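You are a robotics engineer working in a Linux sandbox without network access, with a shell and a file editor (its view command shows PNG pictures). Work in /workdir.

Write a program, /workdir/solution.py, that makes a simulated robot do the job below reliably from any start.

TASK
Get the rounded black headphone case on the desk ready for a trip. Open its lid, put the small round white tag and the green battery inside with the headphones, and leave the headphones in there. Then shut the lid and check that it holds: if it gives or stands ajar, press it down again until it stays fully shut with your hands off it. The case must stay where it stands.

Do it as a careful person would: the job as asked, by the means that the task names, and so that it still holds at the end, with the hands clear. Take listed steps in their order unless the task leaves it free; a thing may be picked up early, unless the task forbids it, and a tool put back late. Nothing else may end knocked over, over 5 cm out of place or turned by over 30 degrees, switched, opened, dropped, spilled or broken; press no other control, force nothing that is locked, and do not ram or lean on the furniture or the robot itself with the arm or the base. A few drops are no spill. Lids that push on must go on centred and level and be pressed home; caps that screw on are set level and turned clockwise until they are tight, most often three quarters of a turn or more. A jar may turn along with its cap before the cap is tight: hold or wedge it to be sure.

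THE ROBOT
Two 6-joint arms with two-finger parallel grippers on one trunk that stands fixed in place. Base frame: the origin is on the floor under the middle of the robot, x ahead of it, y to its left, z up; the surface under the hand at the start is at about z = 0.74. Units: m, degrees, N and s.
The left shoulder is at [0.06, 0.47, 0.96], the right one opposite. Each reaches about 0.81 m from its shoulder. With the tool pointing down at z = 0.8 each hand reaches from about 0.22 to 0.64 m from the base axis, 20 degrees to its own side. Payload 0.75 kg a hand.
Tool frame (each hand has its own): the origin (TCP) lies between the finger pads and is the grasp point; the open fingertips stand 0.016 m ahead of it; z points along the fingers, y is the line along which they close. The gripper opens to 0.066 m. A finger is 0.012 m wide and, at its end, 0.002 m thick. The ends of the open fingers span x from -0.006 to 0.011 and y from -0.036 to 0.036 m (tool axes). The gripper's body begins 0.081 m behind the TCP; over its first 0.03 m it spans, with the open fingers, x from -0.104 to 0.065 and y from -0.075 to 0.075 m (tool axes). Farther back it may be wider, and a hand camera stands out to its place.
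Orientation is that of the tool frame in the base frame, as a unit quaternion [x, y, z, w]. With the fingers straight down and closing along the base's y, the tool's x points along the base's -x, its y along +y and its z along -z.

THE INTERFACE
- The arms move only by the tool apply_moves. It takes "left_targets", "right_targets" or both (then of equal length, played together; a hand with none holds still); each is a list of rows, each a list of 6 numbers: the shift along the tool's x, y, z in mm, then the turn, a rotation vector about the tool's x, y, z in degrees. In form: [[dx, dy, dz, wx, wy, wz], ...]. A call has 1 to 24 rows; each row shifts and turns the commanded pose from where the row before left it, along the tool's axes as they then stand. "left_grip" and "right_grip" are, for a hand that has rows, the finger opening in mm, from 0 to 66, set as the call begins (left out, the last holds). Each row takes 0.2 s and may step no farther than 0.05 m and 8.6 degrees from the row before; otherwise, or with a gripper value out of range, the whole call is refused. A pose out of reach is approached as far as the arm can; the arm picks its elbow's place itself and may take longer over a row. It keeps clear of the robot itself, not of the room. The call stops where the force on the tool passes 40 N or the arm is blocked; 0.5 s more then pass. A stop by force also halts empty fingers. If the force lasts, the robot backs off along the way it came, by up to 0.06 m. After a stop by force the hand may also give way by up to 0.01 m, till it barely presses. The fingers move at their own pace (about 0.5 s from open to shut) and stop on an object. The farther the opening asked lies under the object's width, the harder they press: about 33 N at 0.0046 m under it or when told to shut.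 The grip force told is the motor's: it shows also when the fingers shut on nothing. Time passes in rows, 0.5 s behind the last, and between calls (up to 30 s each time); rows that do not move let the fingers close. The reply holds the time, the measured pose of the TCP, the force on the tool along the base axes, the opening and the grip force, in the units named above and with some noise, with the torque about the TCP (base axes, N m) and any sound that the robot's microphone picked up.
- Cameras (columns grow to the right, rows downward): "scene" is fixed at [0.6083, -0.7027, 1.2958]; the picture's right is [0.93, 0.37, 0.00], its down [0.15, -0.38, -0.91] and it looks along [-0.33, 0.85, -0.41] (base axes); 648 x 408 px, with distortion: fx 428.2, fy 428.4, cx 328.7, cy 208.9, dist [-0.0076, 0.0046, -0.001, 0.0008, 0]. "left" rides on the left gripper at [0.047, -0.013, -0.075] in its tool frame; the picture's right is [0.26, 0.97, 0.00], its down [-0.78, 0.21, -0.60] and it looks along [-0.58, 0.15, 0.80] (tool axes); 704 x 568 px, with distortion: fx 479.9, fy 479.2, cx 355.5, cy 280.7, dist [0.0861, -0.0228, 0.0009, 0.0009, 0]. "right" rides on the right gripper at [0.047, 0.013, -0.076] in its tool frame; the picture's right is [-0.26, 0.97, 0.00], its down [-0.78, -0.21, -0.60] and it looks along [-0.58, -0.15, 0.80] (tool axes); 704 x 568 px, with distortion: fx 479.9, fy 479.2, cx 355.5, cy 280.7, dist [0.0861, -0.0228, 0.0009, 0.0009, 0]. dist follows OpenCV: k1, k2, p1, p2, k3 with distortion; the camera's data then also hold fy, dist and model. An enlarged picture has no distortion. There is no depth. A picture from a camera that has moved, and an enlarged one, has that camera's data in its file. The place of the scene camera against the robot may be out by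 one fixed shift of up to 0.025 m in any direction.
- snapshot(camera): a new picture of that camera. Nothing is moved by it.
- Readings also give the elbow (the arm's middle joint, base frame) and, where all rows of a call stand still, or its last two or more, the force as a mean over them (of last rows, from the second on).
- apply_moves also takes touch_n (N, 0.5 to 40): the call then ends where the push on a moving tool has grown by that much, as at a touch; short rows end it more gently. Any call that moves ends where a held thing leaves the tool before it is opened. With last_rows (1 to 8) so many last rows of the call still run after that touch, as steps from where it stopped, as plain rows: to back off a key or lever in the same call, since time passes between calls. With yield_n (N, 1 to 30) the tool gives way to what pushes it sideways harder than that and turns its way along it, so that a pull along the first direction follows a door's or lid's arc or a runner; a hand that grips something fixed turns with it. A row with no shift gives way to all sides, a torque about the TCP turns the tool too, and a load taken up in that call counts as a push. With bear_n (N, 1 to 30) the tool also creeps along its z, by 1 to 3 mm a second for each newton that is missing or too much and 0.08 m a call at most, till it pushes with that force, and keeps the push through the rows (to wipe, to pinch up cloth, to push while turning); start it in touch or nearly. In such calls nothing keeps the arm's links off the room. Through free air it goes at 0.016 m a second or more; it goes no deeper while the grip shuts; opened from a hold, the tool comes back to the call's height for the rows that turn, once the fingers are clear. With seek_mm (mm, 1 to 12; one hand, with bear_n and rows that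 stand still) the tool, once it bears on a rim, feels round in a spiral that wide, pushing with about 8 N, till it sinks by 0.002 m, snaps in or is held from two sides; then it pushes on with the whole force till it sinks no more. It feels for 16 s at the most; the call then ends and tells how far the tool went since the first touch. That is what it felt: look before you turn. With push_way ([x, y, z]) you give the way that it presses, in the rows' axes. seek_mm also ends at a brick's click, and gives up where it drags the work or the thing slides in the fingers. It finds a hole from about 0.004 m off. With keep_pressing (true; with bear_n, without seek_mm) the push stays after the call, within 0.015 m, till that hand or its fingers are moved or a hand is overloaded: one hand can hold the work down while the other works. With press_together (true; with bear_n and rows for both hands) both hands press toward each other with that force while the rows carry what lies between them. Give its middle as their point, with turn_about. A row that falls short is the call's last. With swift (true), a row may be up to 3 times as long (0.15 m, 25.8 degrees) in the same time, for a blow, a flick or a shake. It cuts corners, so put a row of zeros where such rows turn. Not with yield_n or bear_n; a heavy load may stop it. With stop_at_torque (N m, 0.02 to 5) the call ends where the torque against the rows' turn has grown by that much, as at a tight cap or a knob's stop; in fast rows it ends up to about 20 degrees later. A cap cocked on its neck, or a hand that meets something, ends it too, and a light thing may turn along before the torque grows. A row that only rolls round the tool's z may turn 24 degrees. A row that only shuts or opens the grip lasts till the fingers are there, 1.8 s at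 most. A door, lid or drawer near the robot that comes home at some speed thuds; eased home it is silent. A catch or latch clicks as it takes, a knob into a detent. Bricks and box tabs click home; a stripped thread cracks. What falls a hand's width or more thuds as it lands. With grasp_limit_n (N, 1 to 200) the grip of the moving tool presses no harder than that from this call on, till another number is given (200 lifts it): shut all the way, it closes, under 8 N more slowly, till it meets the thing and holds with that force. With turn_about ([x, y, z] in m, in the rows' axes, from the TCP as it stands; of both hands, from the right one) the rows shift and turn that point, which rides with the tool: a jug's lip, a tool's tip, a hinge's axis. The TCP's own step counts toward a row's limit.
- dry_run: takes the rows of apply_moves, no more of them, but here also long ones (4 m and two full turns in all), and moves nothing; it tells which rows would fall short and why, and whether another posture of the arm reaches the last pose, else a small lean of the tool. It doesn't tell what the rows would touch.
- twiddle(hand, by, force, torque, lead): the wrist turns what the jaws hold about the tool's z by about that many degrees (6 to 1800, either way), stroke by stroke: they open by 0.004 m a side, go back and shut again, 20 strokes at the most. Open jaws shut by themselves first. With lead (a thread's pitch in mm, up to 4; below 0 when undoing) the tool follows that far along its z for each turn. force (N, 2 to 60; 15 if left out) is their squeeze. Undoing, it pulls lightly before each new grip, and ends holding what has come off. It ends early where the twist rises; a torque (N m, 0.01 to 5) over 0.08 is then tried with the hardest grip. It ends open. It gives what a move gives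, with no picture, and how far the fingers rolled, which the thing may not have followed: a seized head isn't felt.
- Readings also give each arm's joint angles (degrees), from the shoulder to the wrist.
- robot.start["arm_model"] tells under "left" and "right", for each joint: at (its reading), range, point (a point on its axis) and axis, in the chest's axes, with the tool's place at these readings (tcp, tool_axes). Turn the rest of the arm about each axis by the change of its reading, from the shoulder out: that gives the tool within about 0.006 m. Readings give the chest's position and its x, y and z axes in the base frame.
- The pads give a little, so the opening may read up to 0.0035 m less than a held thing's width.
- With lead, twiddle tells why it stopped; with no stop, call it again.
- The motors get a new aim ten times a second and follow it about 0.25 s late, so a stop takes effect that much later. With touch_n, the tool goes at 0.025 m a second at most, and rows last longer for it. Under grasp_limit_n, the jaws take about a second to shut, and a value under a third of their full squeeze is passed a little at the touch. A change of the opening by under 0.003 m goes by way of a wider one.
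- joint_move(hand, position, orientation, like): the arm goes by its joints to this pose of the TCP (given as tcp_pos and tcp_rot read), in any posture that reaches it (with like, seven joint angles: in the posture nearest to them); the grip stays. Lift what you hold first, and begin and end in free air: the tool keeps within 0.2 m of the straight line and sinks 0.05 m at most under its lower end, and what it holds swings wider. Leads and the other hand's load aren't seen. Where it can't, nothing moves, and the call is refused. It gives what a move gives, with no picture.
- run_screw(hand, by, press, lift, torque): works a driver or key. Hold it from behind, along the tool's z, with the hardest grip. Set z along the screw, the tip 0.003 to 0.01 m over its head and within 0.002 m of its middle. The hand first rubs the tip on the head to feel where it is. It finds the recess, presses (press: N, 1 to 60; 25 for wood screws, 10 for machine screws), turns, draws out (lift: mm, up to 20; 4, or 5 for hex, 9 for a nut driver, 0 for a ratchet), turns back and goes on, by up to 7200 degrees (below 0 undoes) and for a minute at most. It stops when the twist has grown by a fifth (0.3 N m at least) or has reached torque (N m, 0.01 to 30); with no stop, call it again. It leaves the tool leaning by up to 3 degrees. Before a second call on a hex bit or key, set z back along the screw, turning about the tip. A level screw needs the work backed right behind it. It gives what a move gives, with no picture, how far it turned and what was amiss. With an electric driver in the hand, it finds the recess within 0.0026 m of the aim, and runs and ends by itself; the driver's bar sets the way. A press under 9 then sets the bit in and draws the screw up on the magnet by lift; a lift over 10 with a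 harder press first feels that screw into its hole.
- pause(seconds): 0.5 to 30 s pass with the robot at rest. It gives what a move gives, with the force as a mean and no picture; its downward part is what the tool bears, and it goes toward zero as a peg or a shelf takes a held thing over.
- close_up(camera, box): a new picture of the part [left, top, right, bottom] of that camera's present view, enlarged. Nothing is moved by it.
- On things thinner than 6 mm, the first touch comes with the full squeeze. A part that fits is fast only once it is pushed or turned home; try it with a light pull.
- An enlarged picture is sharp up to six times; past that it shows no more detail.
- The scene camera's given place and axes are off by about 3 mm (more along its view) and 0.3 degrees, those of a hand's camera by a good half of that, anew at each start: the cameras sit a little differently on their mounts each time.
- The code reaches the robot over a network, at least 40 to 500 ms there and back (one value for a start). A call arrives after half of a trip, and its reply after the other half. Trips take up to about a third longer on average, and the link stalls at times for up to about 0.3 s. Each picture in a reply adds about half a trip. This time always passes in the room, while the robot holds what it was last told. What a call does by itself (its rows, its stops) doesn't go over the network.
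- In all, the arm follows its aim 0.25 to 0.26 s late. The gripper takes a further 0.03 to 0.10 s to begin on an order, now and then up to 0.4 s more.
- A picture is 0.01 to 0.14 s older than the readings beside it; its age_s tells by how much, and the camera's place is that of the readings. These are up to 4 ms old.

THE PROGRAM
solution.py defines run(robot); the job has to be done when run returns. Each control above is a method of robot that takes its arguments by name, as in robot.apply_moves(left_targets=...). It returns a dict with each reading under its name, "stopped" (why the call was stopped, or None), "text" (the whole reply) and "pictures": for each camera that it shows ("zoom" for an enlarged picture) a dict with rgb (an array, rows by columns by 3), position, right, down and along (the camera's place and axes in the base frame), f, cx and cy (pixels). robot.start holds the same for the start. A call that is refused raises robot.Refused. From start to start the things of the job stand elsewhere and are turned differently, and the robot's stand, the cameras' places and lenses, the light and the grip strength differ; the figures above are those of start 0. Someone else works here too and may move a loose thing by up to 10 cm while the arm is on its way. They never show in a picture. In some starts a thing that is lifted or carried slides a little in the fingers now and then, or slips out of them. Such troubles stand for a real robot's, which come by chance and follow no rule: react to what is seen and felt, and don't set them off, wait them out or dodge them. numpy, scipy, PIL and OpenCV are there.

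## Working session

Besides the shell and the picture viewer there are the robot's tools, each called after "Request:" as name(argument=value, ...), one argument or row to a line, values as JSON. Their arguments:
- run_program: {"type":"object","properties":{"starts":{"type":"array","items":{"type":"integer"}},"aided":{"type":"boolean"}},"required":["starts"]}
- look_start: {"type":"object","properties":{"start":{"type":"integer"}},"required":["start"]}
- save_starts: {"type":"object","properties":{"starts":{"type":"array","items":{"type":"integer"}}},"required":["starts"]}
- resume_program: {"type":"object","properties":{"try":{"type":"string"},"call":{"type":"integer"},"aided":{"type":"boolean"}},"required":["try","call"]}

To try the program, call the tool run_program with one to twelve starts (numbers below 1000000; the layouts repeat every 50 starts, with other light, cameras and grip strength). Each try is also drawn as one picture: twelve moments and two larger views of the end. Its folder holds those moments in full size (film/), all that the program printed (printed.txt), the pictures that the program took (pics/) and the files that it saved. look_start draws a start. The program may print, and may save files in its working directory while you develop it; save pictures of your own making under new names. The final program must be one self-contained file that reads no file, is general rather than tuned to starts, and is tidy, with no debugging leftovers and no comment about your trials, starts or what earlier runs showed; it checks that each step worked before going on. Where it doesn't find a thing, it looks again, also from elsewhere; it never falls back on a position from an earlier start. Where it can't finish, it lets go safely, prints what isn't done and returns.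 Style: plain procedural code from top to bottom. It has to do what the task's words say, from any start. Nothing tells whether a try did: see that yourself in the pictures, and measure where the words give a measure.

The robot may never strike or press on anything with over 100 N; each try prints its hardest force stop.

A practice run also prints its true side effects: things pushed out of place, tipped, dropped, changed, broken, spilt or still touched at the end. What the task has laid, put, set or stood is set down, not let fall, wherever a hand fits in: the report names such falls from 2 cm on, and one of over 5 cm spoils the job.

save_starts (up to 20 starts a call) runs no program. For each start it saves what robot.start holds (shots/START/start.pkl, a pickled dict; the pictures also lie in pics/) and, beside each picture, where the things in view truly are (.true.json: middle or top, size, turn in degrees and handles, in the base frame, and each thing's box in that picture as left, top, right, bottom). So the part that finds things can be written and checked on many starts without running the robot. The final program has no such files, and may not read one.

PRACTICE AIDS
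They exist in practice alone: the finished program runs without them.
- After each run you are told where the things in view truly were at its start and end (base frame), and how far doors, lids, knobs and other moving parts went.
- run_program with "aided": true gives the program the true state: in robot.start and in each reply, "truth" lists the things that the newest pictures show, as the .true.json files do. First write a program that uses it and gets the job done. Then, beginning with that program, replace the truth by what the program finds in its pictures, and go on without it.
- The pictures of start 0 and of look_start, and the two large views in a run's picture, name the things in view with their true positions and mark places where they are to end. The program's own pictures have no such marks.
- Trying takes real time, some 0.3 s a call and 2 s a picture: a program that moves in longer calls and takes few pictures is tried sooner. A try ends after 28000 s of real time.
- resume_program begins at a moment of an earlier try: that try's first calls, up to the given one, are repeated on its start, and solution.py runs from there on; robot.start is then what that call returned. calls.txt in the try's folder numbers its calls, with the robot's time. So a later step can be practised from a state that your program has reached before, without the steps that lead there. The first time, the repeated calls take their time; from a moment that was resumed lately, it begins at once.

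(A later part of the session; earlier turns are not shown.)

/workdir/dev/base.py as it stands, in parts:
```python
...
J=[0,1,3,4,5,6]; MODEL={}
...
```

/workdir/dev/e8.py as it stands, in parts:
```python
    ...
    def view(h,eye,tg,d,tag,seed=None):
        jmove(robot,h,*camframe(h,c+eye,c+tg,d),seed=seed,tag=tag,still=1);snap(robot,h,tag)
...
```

```bash
cd /workdir; ls; ls dev runs; cat dev/base.py; cat dev/e8.py
```

```text
dev
pics
runs
shots
solution.py
start0
tab.py
dev:
base.py
e1.py
e2.py
e3.py
e4.py
e5.py
e6.py
e7.py
e8.py
err.py
fake.py
fing.py
kin.py
mont.py
pr.sh

runs:
002_start1
004_start0
005_start0
006_start0
007_start0
008_start0
009_start0
010_start0
011_start0
012_start1
012_start2
012_start3
012_start4
012_start7
012_start8
import numpy as np, cv2, pickle, time
from scipy.spatial.transform import Rotation as Rot
np.set_printoptions(precision=4, suppress=True, linewidth=200)
CMD={}; LAST={}; LOG=[]
def pose(r,h): return np.array(r[h+'_tcp_pos'],float), Rot.from_quat(r[h+'_tcp_rot']).as_matrix()
def begin(robot):
    for h in('left','right'): CMD[h]=pose(robot.start,h)
    LAST['r']=robot.start;MODEL.update(robot.start.get('arm_model',{}))
def frame(z,y):
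    z=np.array(z,float);z/=np.linalg.norm(z);y=np.array(y,float);y-=z*(y@z);y/=np.linalg.norm(y)
    return np.c_[np.cross(y,z),y,z]
def rows_to(p0,R0,p1,R1,step=0.04,turn=8.0):
    w=Rot.from_matrix(R0.T@R1).as_rotvec()
    n=int(max(1,np.ceil(np.linalg.norm(p1-p0)/step),np.ceil(np.degrees(np.linalg.norm(w))/turn)))
    rows=[];R=R0
    for i in range(n):
        rows.append([*(R.T@(p1-p0)/n*1000),*np.degrees(w/n)]);R=R@Rot.from_rotvec(w/n).as_matrix()
    return [[float(v) for v in r] for r in rows]
def show(r,h,tag=''):
    p,R=pose(r,h);c,C=CMD[h]
    print(tag,h,'t',r['time_s'],'p',p,'err mm',((p-c)*1000).round(1),'rot err',np.degrees(Rot.from_matrix(R@C.T).as_rotvec()).round(1),'F',r[h+'_force'],'gap',r[h+'_finger_gap'],'gf',r[h+'_gripper_force'],'q',r[h+'_joint angles'],'stop',r['stopped'],[l for l in r['text'].split('\n') if not l.startswith(('left_','right_','chest','time_s','right joints','left joints'))])
def path(robot,h,poses,grip=None,step=0.04,turn=8.0,still=0,tag='',**kw):
    rows=[];p0,R0=CMD[h]
    for p,R in poses:
        p=np.array(p,float); R=R0 if R is None else R
        rows+=rows_to(p0,R0,p,R,step,turn);p0,R0=p,R
    rows+=[[0]*6]*still
    for i in range(0,len(rows),24):
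        a={h+'_targets':rows[i:i+24]}
        if grip is not None:a[h+'_grip']=grip
        r=robot.apply_moves(**a,**kw)
        if r['stopped']:break
    CMD[h]=(p0,R0);LAST['r']=r;show(r,h,tag);LOG.append((tag,dict(r,cmd=dict(CMD))))
    if r['stopped']: CMD[h]=pose(r,h)
    return r
def move(robot,h,p,R=None,**kw): return path(robot,h,[(p,R)],**kw)
def snap(robot,c,tag=''):
    r=robot.snapshot(camera=c);LOG.append((tag,r));return r
def zoom(robot,c,box,tag=''):
    r=robot.close_up(camera=c,box=[int(b) for b in box]);LOG.append((tag,r));return r
def project(pic,P):
    P=np.atleast_2d(P)-pic['position'];c=np.c_[P@pic['right'],P@pic['down'],P@pic['along']]
    K=np.array([[pic['f'],0,pic['cx']],[0,pic.get('fy',pic['f']),pic['cy']],[0,0,1]])
    return cv2.projectPoints(c,np.zeros(3),np.zeros(3),K,np.array(pic.get('dist',np.zeros(5)),float))[0][:,0]
def thing(r,name): return [t for t in r['truth'] if t['name']==name][0] if isinstance(r['truth'],list) else None
def save(): pickle.dump(LOG,open('log.pkl','wb'))
def tr(robot,c='scene'):
    r=snap(robot,c);T={t['name']:t for t in r.get('truth',[]) if 'centre' in t}
    l=T.get('headphone case lid',{});k=T.get('headphone case',{})
    print('    lid',l.get('now'),l.get('handles'),'piv',l.get('pivot'),'case',k.get('centre'),k.get('yaw'),k.get('tilt'))
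    return r
def aim(yaw,pitch,roll=0):
    """tool z: heading yaw (deg from +x), pitch down; roll 0 = camera below, closing axis level"""
    a,b=np.radians([yaw,pitch])
    return frame([np.cos(a)*np.cos(b),np.sin(a)*np.cos(b),-np.sin(b)],[-np.sin(a),np.cos(a),0])@Rot.from_euler('z',roll,degrees=True).as_matrix()
J=[0,1,3,4,5,6]; MODEL={}
def rodr(v): return cv2.Rodrigues(np.asarray(v,float))[0]
def rx(a): return rodr([np.radians(a),0,0])
def ry(a): return rodr([0,np.radians(a),0])
def rz(a): return rodr([0,0,np.radians(a)])
MIR={'right':np.ones(6),'left':np.array([-1,1,1,-1,1,-1.])}
SH={'right':np.array([.06,-.47,.96]),'left':np.array([.06,.47,.96])}
LO=np.array([-175,-104,2,-175,-105,-175.]);HI=np.array([175,70,178,175,126,175.])
def fk(h,q,links=False):
    q=q*MIR[h];U=rz(q[0])@ry(q[1]);el=SH[h]+U@[0.06,0,0.3];F=U@ry(q[2]-90);w=el+0.3*F[:,0]
    R=F@rx(q[3])@ry(q[4])@rx(q[5])@ry(90);p=w+0.1997*R[:,2]
    return (p,R,el,w) if links else (p,R)
def iks(h,p,R):
    w=p-0.1997*R[:,2]-SH[h];d=np.linalg.norm(w);L=np.hypot(.06,.3)
    if d>0.603: return []
    b=np.degrees(np.arccos((d*d-L*L-.09)/(.6*L)));a=np.degrees(np.arccos((d*d+L*L-.09)/(2*d*L)))
    q0=np.degrees(np.arctan2(w[1],w[0]));q1=np.degrees(np.arccos(w[2]/d))-a-11.31;q2=b+11.31
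    M=(rz(q0)@ry(q1+q2-90)).T@R@ry(-90);out=[]
    for s in(1,-1):
        q=np.r_[q0,q1,q2,np.degrees([np.arctan2(s*M[1,0],-s*M[2,0]),s*np.arccos(np.clip(M[0,0],-1,1)),np.arctan2(s*M[0,1],s*M[0,2])])]*MIR[h]
        if (q>LO).all() and (q<HI).all():out.append(q)
    return out
def ik(h,p,R,q):
    o=iks(h,p,R)
    if not o:return q,1
    return min(o,key=lambda x:abs(x-q).sum()),0
def joints(r,h): return np.array(r[h+'_joint angles'])[J]
def camframe(h,eye,target,q7dir):
    s=1 if h=='left' else -1
    al=np.array([-.577,.153*s,.802]);A=frame(al,np.cross(al,[1,0,0]));d=np.array(target,float)-eye
    B=frame(d,np.cross(d,q7dir));R=B@A.T
    return np.array(eye)-R@[0.047,-0.013*s,-0.075],R
def jmove(robot,h,p,R,seed=None,**kw):
    q0=joints(LAST['r'],h);q0=ik(h,*CMD[h],q0)[0];q,e=ik(h,p,R,q0 if seed is None else np.array(seed))
    if e>1e-3: print('NO IK',kw.get('tag'),q,e);return
    n=int(abs(q-q0).max()/6)+1
    return path(robot,h,[fk(h,q0+(q-q0)*(i+1)/n) for i in range(n)],**kw)
def run(robot):
    begin(robot);LOG.append(('start',robot.start))
    lid=thing(robot.start,'headphone case lid');piv=np.array(lid['pivot']);c=piv+[0,-0.108,0];tab=piv+[0,-0.225,0.005]
    sc=robot.start['pictures']['scene']
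    u=project(sc,c)[0];zoom(robot,'scene',[u[0]-100,u[1]-70,u[0]+100,u[1]+60],'casezoom')
    u=project(sc,CMD['right'][0]+[0,0,0.09])[0];zoom(robot,'scene',[max(0,u[0]-130),max(0,u[1]-90),u[0]+130,u[1]+90],'gripzoom')
    home={h:CMD[h] for h in CMD}
    def view(h,eye,tg,d,tag,seed=None):
        jmove(robot,h,*camframe(h,c+eye,c+tg,d),seed=seed,tag=tag,still=1);snap(robot,h,tag)
    view('left',[-0.20,0.08,0.32],[0,0,0],[-1,0,0],'L1')
    view('left',[-0.08,0.13,0.30],[0,0,0],[1,0.2,0],'L2',seed=[40,20,90,0,40,-100])
    view('left',[-0.24,0.08,0.22],[0,0,0],[-1,0,0],'L3')
    jmove(robot,'left',home['left'][0]+[0,0.1,0],home['left'][1],seed=joints(robot.start,'left'),tag='home')
    view('right',[-0.20,-0.10,0.32],[0,0,0],[-1,0,0],'R1')
    view('right',[-0.05,-0.13,0.30],[0,0,0],[-0.3,1,0],'R2',seed=[20,20,90,40,60,100])
    view('right',[-0.02,-0.16,0.17],[0,-0.09,0],[-0.2,1,0],'R3',seed=[20,20,90,40,60,100])
    view('right',[-0.12,-0.22,0.26],[0,-0.03,0],[-0.5,-1,0],'R4',seed=[20,20,90,40,60,-50])
    view('right',[-0.05,-0.24,0.12],[0,-0.09,0],[-0.5,-1,0],'R5',seed=[20,30,100,90,50,-120])
    R1=aim(75,27);tip=tab+[0,0.006,-0.026];g=tip-0.016*R1[:,2]
    jmove(robot,'right',g+[-0.008,-0.03,0.05],R1,tag='pre',step=0.02);snap(robot,'right','pre')
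    move(robot,'right',g+[-0.008,-0.03,0],R1,tag='pre2',step=0.01);snap(robot,'right','pre2')
    move(robot,'right',g,R1,tag='hook',step=0.005,grip=0);tr(robot,'right')
    move(robot,'right',g+[0,0.004,0.075],aim(75,24),tag='pop',step=0.05);tr(robot,'right')
    view('left',[-0.24,0.08,0.22],[0,0,0],[-1,0,0],'L3')
    save()
```

```bash
cd /workdir; ls runs/012_start1 runs/012_start1/pics; cat runs/012_start1/calls.txt | cut -c1-200; cat dev/mont.py dev/fake.py
```

```text
runs/012_start1:
calls.txt
film
film.png
log.pkl
pics
printed.txt
solution.py

runs/012_start1/pics:
000_left.json
000_left.png
000_right.json
000_right.png
000_scene.json
000_scene.png
001_zoom.json
001_zoom.png
002_zoom.json
002_zoom.png
004_left.json
004_left.png
008_left.json
008_left.png
012_left.json
012_left.png
016_right.json
016_right.png
018_right.json
018_right.png
021_right.json
021_right.png
025_right.json
025_right.png
027_right.json
027_right.png
030_right.json
030_right.png
032_right.json
032_right.png
034_right.json
034_right.png
037_right.json
037_right.png
039_left.json
039_left.png
1 0.1 s close_up
2 0.3 s close_up
3 2.3 s apply_moves
4 2.4 s snapshot
5 7.9 s apply_moves
6 8.9 s apply_moves
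7 9.0 s snapshot
8 14.6 s apply_moves
9 16.2 s apply_moves
10 16.2 s snapshot
11 19.3 s apply_moves
12 21.4 s apply_moves
13 21.4 s snapshot
14 25.5 s apply_moves
15 25.6 s snapshot
16 27.7 s apply_moves
17 27.8 s snapshot
18 33.2 s apply_moves
19 34.4 s apply_moves
20 34.6 s snapshot
21 36.2 s apply_moves
22 36.3 s snapshot
23 40.0 s apply_moves
24 40.1 s snapshot
25 42.0 s apply_moves
26 42.1 s snapshot
27 44.1 s apply_moves
28 44.2 s snapshot
29 45.4 s apply_moves
30 45.5 s snapshot
31 48.6 s apply_moves
32 48.7 s snapshot
import sys,glob
from PIL import Image,ImageDraw
# usage: mont.py out cols scale files...
out,cols,sc=sys.argv[1],int(sys.argv[2]),float(sys.argv[3]);fs=sys.argv[4:]
ims=[Image.open(f).convert('RGB') for f in fs]
w=int(max(i.size[0] for i in ims)*sc);h=int(max(i.size[1] for i in ims)*sc)
M=Image.new('RGB',(w*cols,h*((len(ims)+cols-1)//cols)))
for k,(f,i) in enumerate(zip(fs,ims)):
    i=i.resize((int(i.size[0]*sc),int(i.size[1]*sc)),Image.LANCZOS);d=ImageDraw.Draw(i);d.rectangle([0,0,6*len(f[-38:])+4,12],fill=0);d.text((2,0),f[-38:],fill=(255,255,0))
    M.paste(i,((k%cols)*w,(k//cols)*h))
M.save(out)
import sys,pickle,json,numpy as np
exec(open('/workdir/solution.py').read())
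class R:
    def __init__(s,n):
        s.start=pickle.load(open(f'/workdir/shots/{n}/start.pkl','rb'));s.start['truth']=sum([json.load(open(f'/workdir/shots/{n}/pics/000_{c}.true.json'))['things'] for c in('scene','left','right')],[])
        s.p={h:pose(s.start,h) for h in('left','right')};s.q={h:joints(s.start,h) for h in s.p}
    def apply_moves(s,**k):
        r=dict(s.start)
        for h in s.p:
            p,Q=s.p[h]
            for w in k.get(h+'_targets',[]):
                p=p+Q@w[:3]/1000;Q=Q@rodr(np.radians(w[3:]));s.q[h],e=ik(h,p,Q,s.q[h])
                if e>2e-3:print('short',h,e)
            s.p[h]=p,Q;r[h+'_tcp_pos']=p;r[h+'_tcp_rot']=Rot.from_matrix(Q).as_quat();r[h+'_joint angles']=np.insert(s.q[h],2,0).round().tolist()
        return r
    def snapshot(s,**k):return s.start
    close_up=snapshot
def save():pass
def show(r,h,tag=''):print(tag,r[h+'_tcp_pos'].round(2),r[h+'_joint angles'],end=' | ')
for n in map(int,sys.argv[1:]): print('\nstart',n);run(R(n))
```

```bash
cd /workdir; python3 dev/mont.py pics/m.png 4 0.6 runs/012_start1/pics/0{04,08,12}_left.png runs/012_start1/pics/0{16,18,21,25,27,30,32,34,37}_right.png; python3 dev/mont.py pics/m2.png 2 1 runs/012_start1/pics/00{1,2}_zoom.png
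```

```text
(no output)
```

View /workdir/pics/m.png

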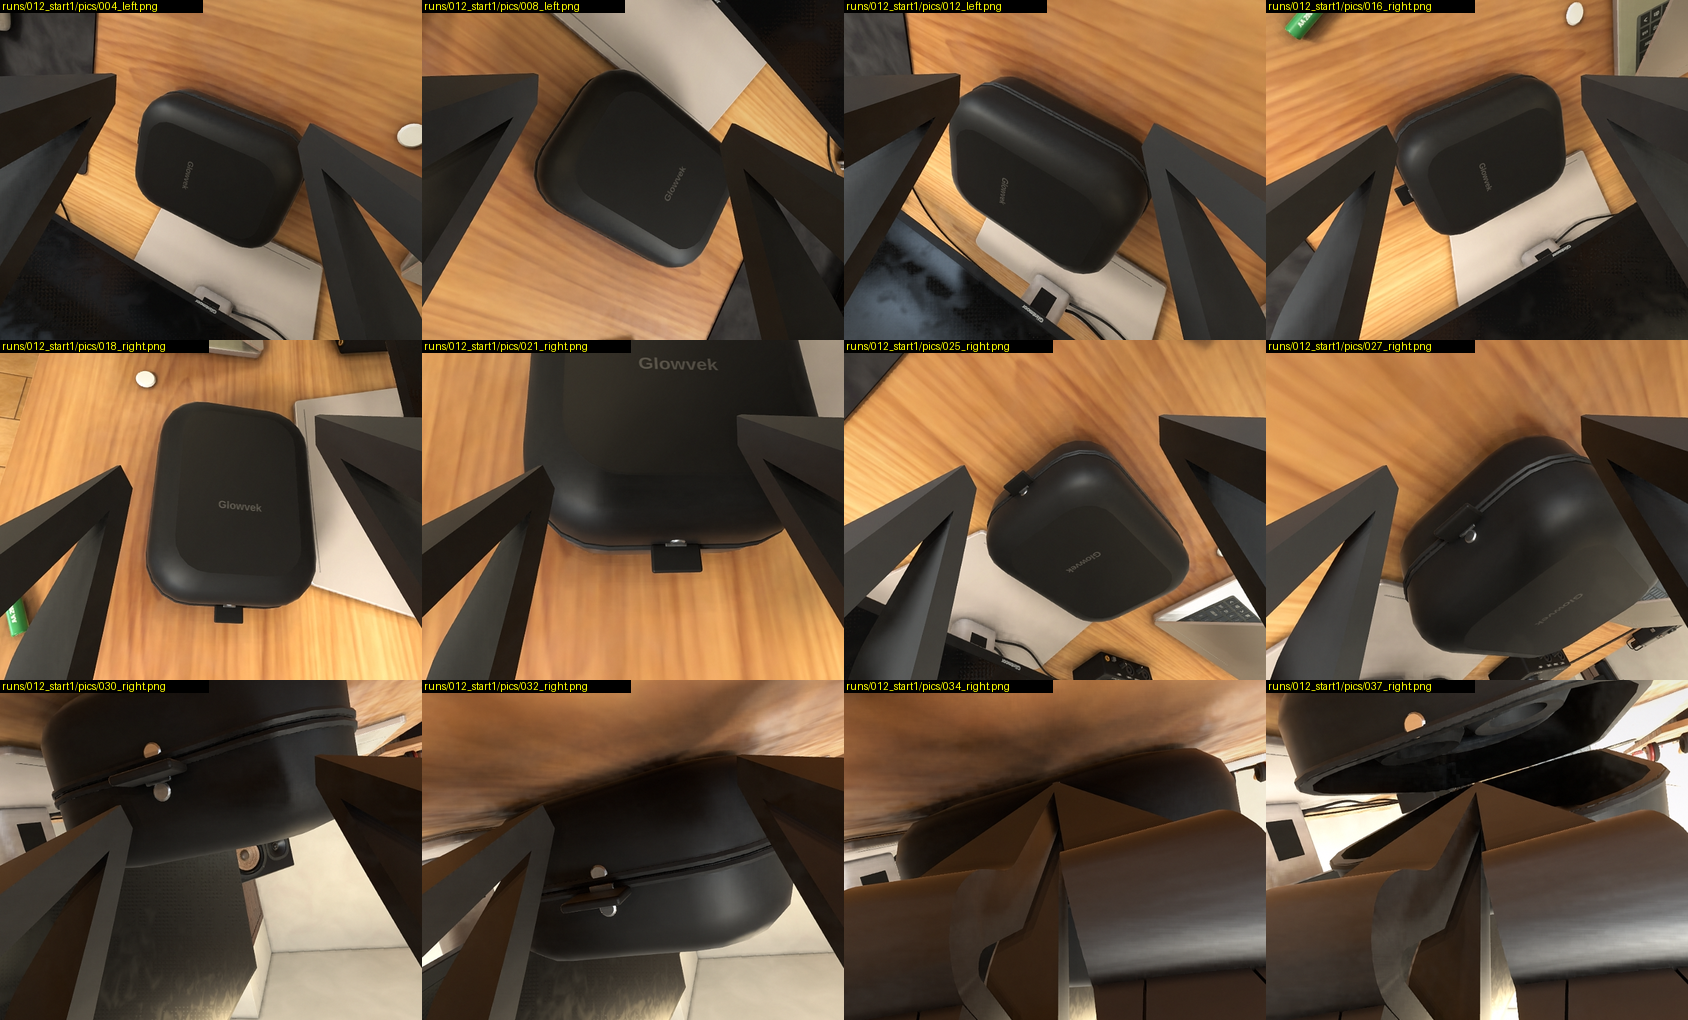

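View /workdir/pics/m2.png

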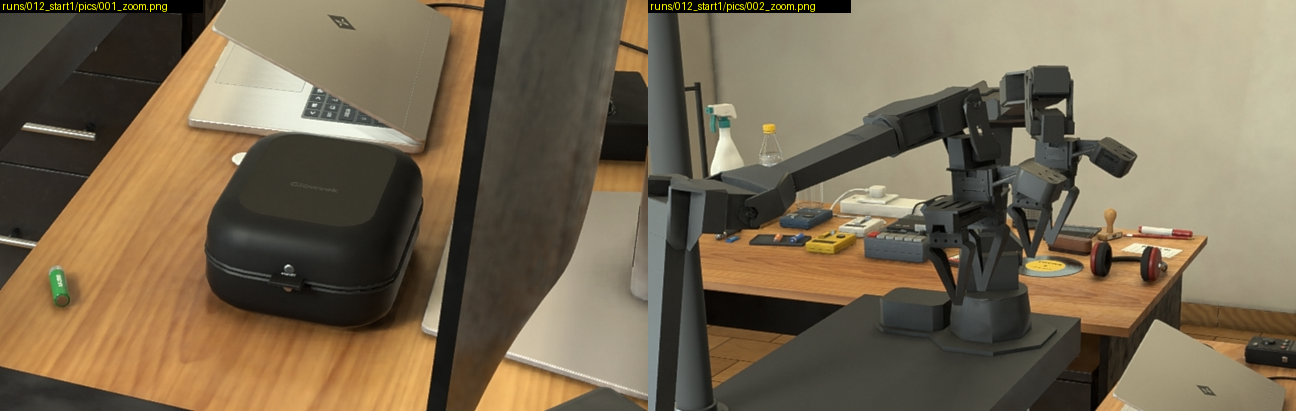

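```bash
cd /workdir; cat dev/err.py; python3 - <<'E'
import pickle,json
L=pickle.load(open('runs/012_start1/log.pkl','rb'))
print([t for t,r in L])
r=[r for t,r in L if t=='R2' and 'truth' in r and 'pictures' in r and r['pictures']][0]
for t in r['truth']: print(json.dumps(t,default=str)[:600])
p=r['pictures']['right'];print({k:v for k,v in p.items() if k!='rgb'})
import cv2,numpy as np
ims=[]
for n in('018','027','030','025'):
    im=cv2.imread(f'runs/012_start1/pics/{n}_right.png');ims.append((255*(im/255.)**0.55).astype('uint8'))
cv2.imwrite('pics/m.png',np.vstack([np.hstack(ims[:2]),np.hstack(ims[2:])]))
E
```

```text
from base import *
import json
for s in range(30):
    d=pickle.load(open(f'../shots/{s}/start.pkl','rb'))
    out=f'{s} '
    for c in['scene','left','right']:
        pic=d['pictures'][c];out+=f'| {c} f{pic["f"]} {pic["rgb"].shape[:2]} '
        for t in json.load(open(f'../shots/{s}/pics/000_{c}.true.json'))['things']:
            if t['name'] in('plastic token','rechargeable battery') and 'box' in t:
                b=t['box'];u=np.array([b[0]+b[2],b[1]+b[3]])/2
                P=np.array(t['centre']);v=project(pic,P)[0]
                out+=f'{t["name"][:3]} {((u-v)/pic["f"]*((P-pic["position"])@pic["along"])*1000).round(0)} '
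    print(out)
for s in range(6):
    d=pickle.load(open(f'../shots/{s}/start.pkl','rb'))
    for h in('left','right'):
        p,R=pose(d,h);pic=d['pictures'][h]
        print(s,h,R.T@(pic['position']-p),R.T@pic['right'],R.T@pic['along'],pic['f'],pic['cx'],pic['cy'],pic['dist'])
['start', 'casezoom', 'gripzoom', 'L1', 'L1', 'L2', 'L2', 'L3', 'L3', 'home', 'R1', 'R1', 'R2', 'R2', 'R3', 'R3', 'R4', 'R4', 'R5', 'R5', 'pre', 'pre', 'pre2', 'pre2', 'hook', '', 'pop', '', 'L3', 'L3']
{"name": "headphone case lid", "centre": [0.511, -0.03, 0.816], "handles": [[0.51, -0.147, 0.791]], "moves": "turns", "axis": [-1.0, 0.0, 0.0], "pivot": [0.51, 0.078, 0.786], "now": -0.0, "shut_open": [0.0, 115.0]}
{"name": "plastic token", "centre": [0.396, 0.161, 0.742], "size": [0.027, 0.027, 0.005], "yaw": -102.0, "tilt": 0, "foot_top_z": [0.74, 0.745]}
{"name": "rechargeable battery", "centre": [0.308, -0.145, 0.747], "size": [0.014, 0.05, 0.014], "yaw": 26.0, "tilt": 0, "foot_top_z": [0.74, 0.754]}
{"name": "headphone case", "centre": [0.51, -0.03, 0.763], "size": [0.165, 0.215, 0.046], "yaw": 0.0, "tilt": 0, "foot_top_z": [0.74, 0.786]}
{"name": "curved monitor", "centre": [0.715, 0.03, 1.043], "handles": [[0.723, 0.03, 1.249]], "moves": "turns", "axis": [-0.01, 1.0, 0.0], "pivot": [0.714, 0.03, 1.046], "now": 0.0, "shut_open": [-3.0, 14.0]}
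{"name": "monitor stand", "centre": [0.733, 0.032, 0.925], "size": [0.38, 0.234, 0.37], "yaw": -89.0, "tilt": 0, "foot_top_z": [0.74, 1.11]}
{"name": "laptop lid", "centre": [0.44, 0.405, 0.805], "handles": [[0.331, 0.398, 0.855]], "moves": "turns", "axis": [-0.07, 1.0, 0.0], "pivot": [0.549, 0.412, 0.753], "now": 24.4, "shut_open": [0.0, 130.0]}
{"name": "left mouse button", "centre": [0.429, -0.452, 0.768], "handles": [[0.434, -0.447, 0.768]], "moves": "slides", "axis": [0.0, 0.0, -1.0], "now": -0.0, "shut_open": [0.0, 0.001]}
{"name": "laptop enter key", "centre": [0.475, 0.287, 0.751], "handles": [[0.475, 0.287, 0.752]], "moves": "slides", "axis": [0.0, 0.0, -1.0], "now": -0.0, "shut_open": [0.0, 0.001]}
{"name": "laptop trackpad", "centre": [0.362, 0.4, 0.751], "handles": [[0.362, 0.4, 0.752]], "moves": "slides", "axis": [0.0, 0.0, -1.0], "now": -0.0, "shut_open": [0.0, 0.001]}
{"name": "computer mouse", "centre": [0.402, -0.466, 0.76], "size": [0.061, 0.116, 0.034], "yaw": -89.0, "tilt": 0, "foot_top_z": [0.743, 0.777]}
{"name": "right mouse button", "centre": [0.43, -0.482, 0.767], "handles": [[0.435, -0.481, 0.769]], "moves": "slides", "axis": [0.0, 0.0, -1.0], "now": -0.0, "shut_open": [0.0, 0.001]}
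{"name": "laptop", "centre": [0.428, 0.404, 0.746], "size": [0.012, 0.248, 0.356], "yaw": 8.0, "tilt": 90, "foot_top_z": [0.74, 0.751]}
{'position': array([ 0.4561, -0.1592,  1.0925]), 'right': array([ 0.9855, -0.0035,  0.1694]), 'down': array([ 0.0656, -0.9137, -0.401 ]), 'along': array([ 0.1563,  0.4063, -0.9003]), 'f': 479.9, 'cx': 355.5, 'cy': 280.7, 'fy': 479.2, 'dist': array([ 0.0861, -0.0228,  0.0009,  0.0009,  0.    ]), 'model': 'radial', 'age_s': 0.076}
```

View /workdir/pics/m.png

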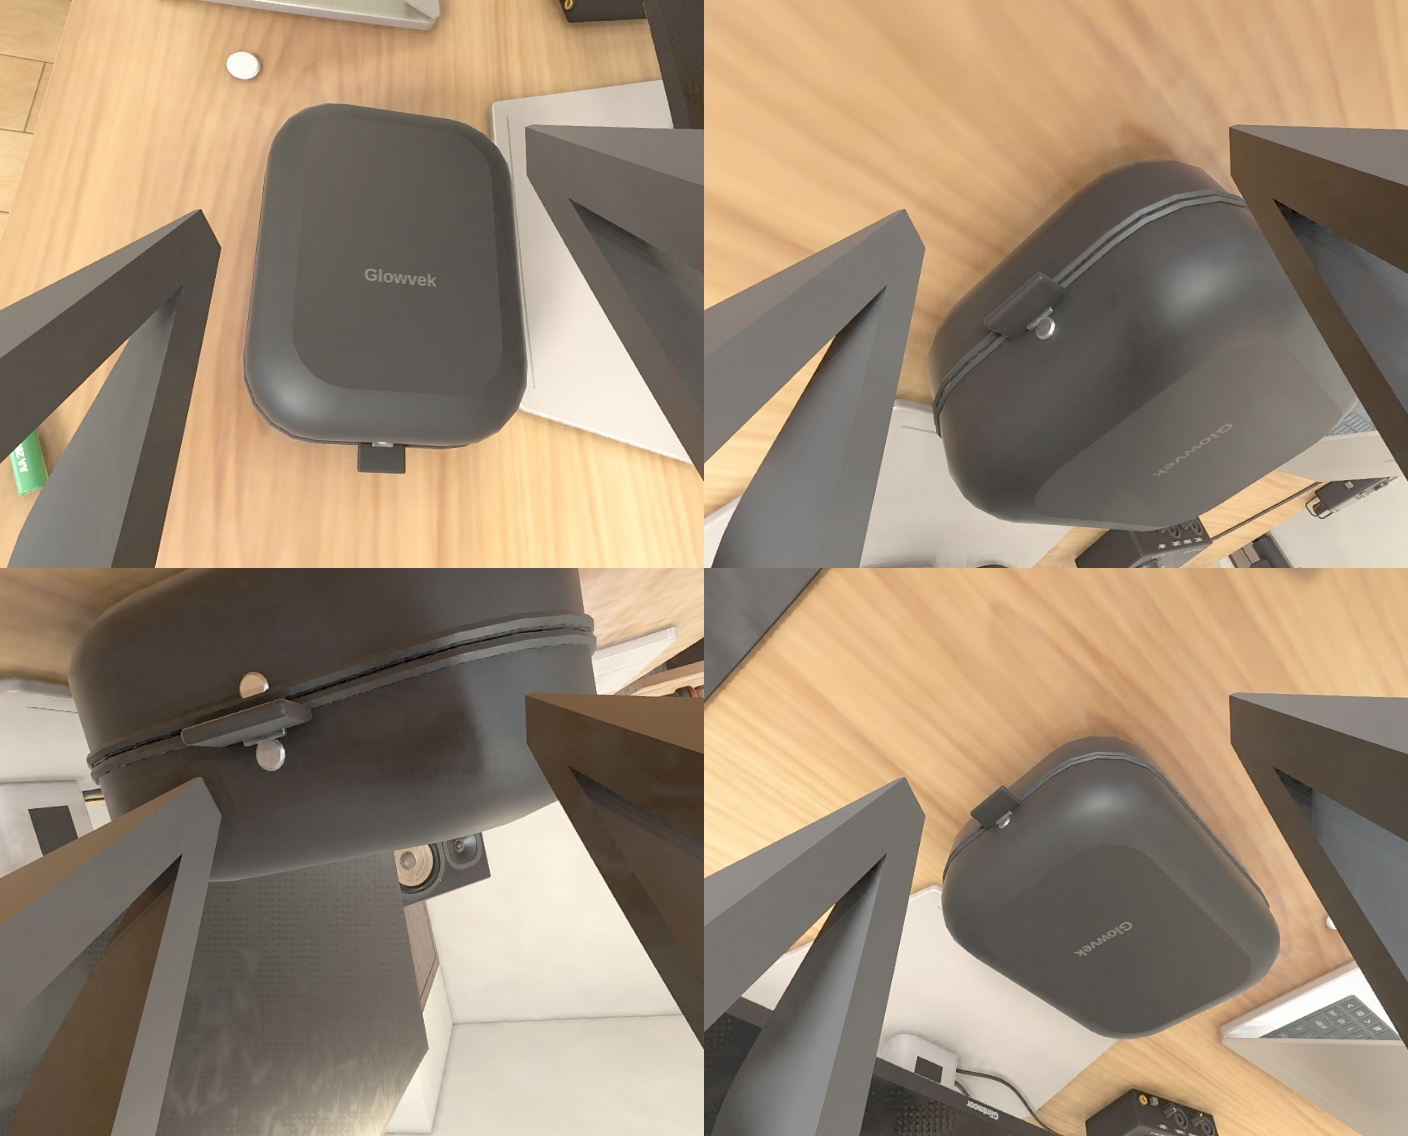

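```bash
cd /workdir; cat > dev/vis.py <<'E'
import numpy as np, cv2
from scipy.ndimage import map_coordinates
DESK=0.74
def rodr(v): return cv2.Rodrigues(np.asarray(v,float))[0]
SHAPE=dict(a=.0825,b=.1075,r=.048,H=.106,ti=.025,th=.028,bi=.025,bh=.025,bead=.0015,tw=.014,tl=.126,tz=.051)
def ring(S,inset,z,n=5):
    t=np.linspace(0,np.pi/2,n);r=max(S['r']-inset,0.002);a=S['a']-inset-r;b=S['b']-inset-r
    q=np.c_[a+r*np.cos(t),b+r*np.sin(t)]
    q=np.vstack([q,q*[-1,1],-q,q*[1,-1]])
    return np.c_[q,np.full(len(q),z)]
def parts(S=SHAPE,angle=0):
    t=np.linspace(0,np.pi/2,7)
    base=np.vstack([ring(S,S['bi']*(1-np.cos(u)),S['bh']*(1-np.sin(u))) for u in t]+[ring(S,0,.046)])
    lid=np.vstack([ring(S,S['ti']*(1-np.cos(u)),S['H']-S['th']*(1-np.sin(u))) for u in t]+[ring(S,0,.046)])
    tab=np.array([[x,y,S['tz']+z] for x in(-S['tw'],S['tw']) for y in(-S['tl'],-.1) for z in(-.002,.002)])
    b0=np.vstack([ring(S,-S['bead'],z) for z in(.0425,.0455)]);b1=b0+[0,0,.004]
    H=np.array([0,.108,.046]);Q=rodr([-np.radians(angle),0,0])
    return [base,b0]+[(p-H)@Q.T+H for p in(lid,b1,tab)]
FINGERS={'right':[[(-50,410),(195,195),(225,195),(240,245),(175,580),(-50,580)],[(760,115),(510,105),(510,185),(720,540),(760,540)]]}
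FINGERS['left']=[[(711-x,y) for x,y in p] for p in FINGERS['right']]
def prepare(pic,h):
    K=np.array([[pic['f'],0,pic['cx']],[0,pic.get('fy',pic['f']),pic['cy']],[0,0,1]]);rgb=np.ascontiguousarray(pic['rgb'][...,:3]);H,W=rgb.shape[:2]
    free=np.full((H,W),255,np.uint8)
    for p in FINGERS.get(h,[]):cv2.fillPoly(free,[np.int32(p)],0)
    m=cv2.initUndistortRectifyMap(K,np.array(pic.get('dist',np.zeros(5)),float),None,K,(W,H),cv2.CV_32FC1)
    rgb=cv2.remap(rgb,*m,cv2.INTER_LINEAR);free=cv2.erode(cv2.remap(free,*m,cv2.INTER_NEAREST),np.ones((5,5),np.uint8),borderValue=0)>0
    return dict(rgb=rgb,free=free,K=K,p=np.array(pic['position']),R=np.c_[pic['right'],pic['down'],pic['along']],red=cv2.GaussianBlur(rgb[...,0].astype(np.float32),(0,0),0.8))
def proj(K,p,R,P):
    c=(P-p)@R;return c[...,:2]/np.maximum(c[...,2:],0.01)*K[[0,1],[0,1]]+K[:2,2]
def outline(v,p,R,PS,step=6):
    U=[proj(v['K'],p,R,P) for P in PS];I=[cv2.convexHull(u.astype(np.float32),returnPoints=False)[:,0] for u in U];out=[]
    for k,(P,u,i) in enumerate(zip(PS,U,I)):
        j=np.roll(i,-1);d=u[j]-u[i];L=np.linalg.norm(d,axis=1)+1e-9;cs=np.r_[0,np.cumsum(L)]
        s=np.arange(step/2,cs[-1],max(step/(2 if k==4 else 1),cs[-1]/600));e=np.searchsorted(cs,s)-1;f=(s-cs[e])/L[e]
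        X=P[i[e]]*(1-f[:,None])+P[j[e]]*f[:,None];x=proj(v['K'],p,R,X);n=np.c_[d[e,1],-d[e,0]]/L[e,None]
        keep=np.ones(len(x),bool)
        for k2,(u2,i2) in enumerate(zip(U,I)):
            if k2!=k:
                d2=u2[np.roll(i2,-1)]-u2[i2];n2=np.c_[d2[:,1],-d2[:,0]];n2/=np.linalg.norm(n2,axis=1)[:,None]+1e-9
                keep&=(x@n2.T-(u2[i2]*n2).sum(1)).max(1)>0
        out.append(np.c_[X,x,n,np.full(len(x),k),i[e],j[e],f][keep])
    o=np.vstack(out);return o
def sample(img,x,order=1): return map_coordinates(img,[x[...,1],x[...,0]],order=order,mode='constant')
def edges(v,x,n,reach):
    s=np.arange(-reach-4,reach+4.1,1.0);g=x[:,None]+s[None,:,None]*n[:,None]
    I=np.log(sample(v['red'],g)+30);ok=sample(v['free'].view(np.uint8),g,0)>0
    G=I[:,5:-3]-I[:,3:-5];wide=(I[:,7:-1]+I[:,8:]-I[:,1:-7]-I[:,:-8])/2
    sc=np.minimum(G*1.5,wide)*(ok[:,8:]&ok[:,:-8])*(1-0.3*abs(s[4:-4])/reach)
    k=np.clip(sc.argmax(1),1,sc.shape[1]-2);r=np.arange(len(x));best=sc[r,k]
    Lin=np.exp(I);Gl=Lin[:,5:-3]-Lin[:,3:-5]
    kk=np.clip(k[:,None]+np.arange(-2,3),0,sc.shape[1]-1);w=np.maximum(Gl[r[:,None],kk],0)**2+1e-9
    return (w*s[4:-4][kk]).sum(1)/w.sum(1),(best>0.22)&ok[:,len(s)//2],ok[:,len(s)//2]
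def coarse(v,p,R,PS,reach):
    m=np.zeros((v['red'].shape[0]//4,v['red'].shape[1]//4),np.uint8)
    pad=reach//4;m=np.pad(m,pad)
    for P in PS:cv2.fillConvexPoly(m,cv2.convexHull(np.int32(np.round(proj(v['K'],p,R,P)/4))+pad),1)
    rim=cv2.dilate(m,np.ones((9,9),np.uint8))-m;inner=m-cv2.erode(m,np.ones((9,9),np.uint8))
    B=(np.clip((v['red']-95)/30,-1,1)*v['free']).astype(np.float32);B=cv2.resize(B,None,fx=.25,fy=.25,interpolation=cv2.INTER_AREA)
    T=(rim*1.0-inner*1.0-0.3*m).astype(np.float32)
    sc=cv2.matchTemplate(T,B,cv2.TM_CCORR);k=np.array(np.unravel_index(sc.argmax(),sc.shape))[::-1]
    return (pad-k)*4.0
def fit(v,PS,p,R,centre,sig_p=0.012,sig_r=4,search=80,reaches=(20,14,10,6,4,3,3)):
    """camera pose p,R in the case's frame; prior: the given pose"""
    p0,R0=p,R
    if search:
        d=coarse(v,p,R,PS,search);u=proj(v['K'],p,R,centre);Ki=np.linalg.inv(v['K'])
        a,b=[Ki@[*w,1] for w in(u+d,u)];R=R@rodr(np.cross(a,b)/np.linalg.norm(a)/np.linalg.norm(b))
    for reach in reaches:
        o=outline(v,p,R,PS);d,ok,seen=edges(v,o[:,3:5],o[:,5:7],reach);X,n=o[ok,:3],o[ok,5:7];e=o[ok,3:5]+d[ok,None]*n
        for it in range(3):
            f=lambda s:((proj(v['K'],p+s[:3],rodr(s[3:])@R,X)-e)*n).sum(1)
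            r=f(np.zeros(6));J=np.array([(f(s)-r)/1e-5 for s in np.eye(6)*1e-5]).T
            c=max(1.0,reach/3);w=1/(1+(r/c)**2)/(c*c*4);Wp=np.r_[[sig_p**-2]*3,[np.radians(sig_r)**-2]*3]
            A=J.T@(J*w[:,None])+np.diag(Wp)
            s=-np.linalg.solve(A,J.T@(w*r)+Wp*np.r_[p-p0,cv2.Rodrigues(R@R0.T)[0][:,0]])
            p=p+s[:3];R=rodr(s[3:])@R
    return dict(p=p,R=R,n=int((abs(r)<1.5).sum()),seen=int(seen.sum()),rms=float(np.sqrt(np.mean(np.minimum(r*r,4)))) if len(r) else 9,o=o[ok],e=e,cov=np.linalg.inv(A))
def draw(v,F,PS):
    im=(255*(v['rgb']/255.)**0.7).astype('uint8');im[~v['free']]//=2
    for x in outline(v,F['p'],F['R'],PS)[:,3:5]:cv2.circle(im,tuple(np.int32(x.round())),1,(255,0,0),-1)
    for x in F['e']:cv2.circle(im,tuple(np.int32(x.round())),1,(0,255,0),-1)
    return im
E
cat > dev/ds.py <<'E'
import pickle,numpy as np
def load(run,tags=None):
    L=pickle.load(open(f'/workdir/runs/{run}/log.pkl','rb'));out=[];last=None
    c=[t for t in L[0][1]['truth'] if t['name']=='headphone case'][0]['centre'];c=np.array([c[0],c[1],0.74])
    for t,r in L:
        if 'left_tcp_pos' in r:last=r
        if t=='hook':break
        for h,pic in (r.get('pictures') or {}).items():
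            if h in('left','right'):out.append(dict(tag=t,h=h,pic=pic,r=last,c=c,truth=r.get('truth'),run=run))
    return out
E
cat > dev/f1.py <<'E'
from vis import *;from ds import *;import time
np.set_printoptions(precision=1,suppress=True,linewidth=200)
ims=[]
for d in load('012_start1'):
    v=prepare(d['pic'],d['h']);PS=parts();t=time.time()
    F=fit(v,PS,v['p']-d['c'],v['R'],np.array([0,0,.05]))
    print(d['tag'],d['h'],F['n'],F['seen'],round(F['rms'],2),(F['p']+d['c']-v['p'])*1000,np.degrees(cv2.Rodrigues(F['R']@v['R'].T)[0][:,0]),np.sqrt(np.diag(F['cov']))*[1e3,1e3,1e3,57,57,57],round(time.time()-t,2))
    ims.append(cv2.resize(draw(v,F,PS),None,fx=.65,fy=.65,interpolation=cv2.INTER_AREA))
cv2.imwrite('../pics/m.png',np.vstack([np.hstack(ims[i:i+4]) for i in(0,4,8)])[...,::-1])
E
cd dev; python3 f1.py
```

```text
start right 65 85 1.09 [-11.    1.2  13.1] [ 0.2 -4.5 -3.7] [8.2 9.5 7.8 0.9 1.2 0.7] 0.07
start left 55 61 0.47 [-14.8   4.6  16.5] [ 0.8  0.2 -1.9] [8.5 9.9 7.9 1.  1.2 0.9] 0.07
L1 left 85 119 0.69 [-3.4  4.8  7.4] [ 0.  -0.7 -1.8] [6.8 6.1 4.  0.7 1.  0.7] 0.05
L2 left 107 136 0.98 [3.8 4.5 8.9] [ 1.6  0.9 -0.2] [5.7 4.7 2.3 0.8 1.  0.3] 0.07
L3 left 106 128 0.67 [-19.1   3.2  -7.8] [ 1.1 -4.2 -0.9] [1.7 2.7 3.7 0.3 0.6 0.4] 0.06
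R1 right 90 130 0.97 [-18.2   2.4   1.7] [-3.5 -4.4 -0.3] [5.7 6.2 4.1 0.7 1.  0.6] 0.07
R2 right 147 199 0.89 [-11.5   8.8  -2.7] [-3.4 -0.4  1.6] [2.8 2.8 1.5 0.5 0.5 0.2] 0.07
R3 right 85 144 1.04 [-11.5   0.5  -4.8] [-0.2  2.3  2.1] [5.2 1.4 1.8 0.5 1.8 0.2] 0.08
R4 right 106 170 1.1 [  2.6 -15.9  -6.1] [ 0.2 -2.2  0. ] [2.8 1.7 2.5 0.4 0.5 0.3] 0.07
R5 right 81 153 0.84 [-0.8 -8.9 -0. ] [-2.7 -1.7  1.8] [3.  0.7 1.4 0.2 0.4 0.6] 0.07
pre right 40 132 0.97 [-7.4  9.4 -6.8] [-2.8  1.   5.2] [4.7 1.8 2.7 1.  0.4 1.5] 0.1
pre2 right 35 144 0.71 [-12.9  -5.8  -1.1] [-3.1 -1.8  4.9] [4.6 1.6 4.7 1.5 1.4 1.4] 0.09
```

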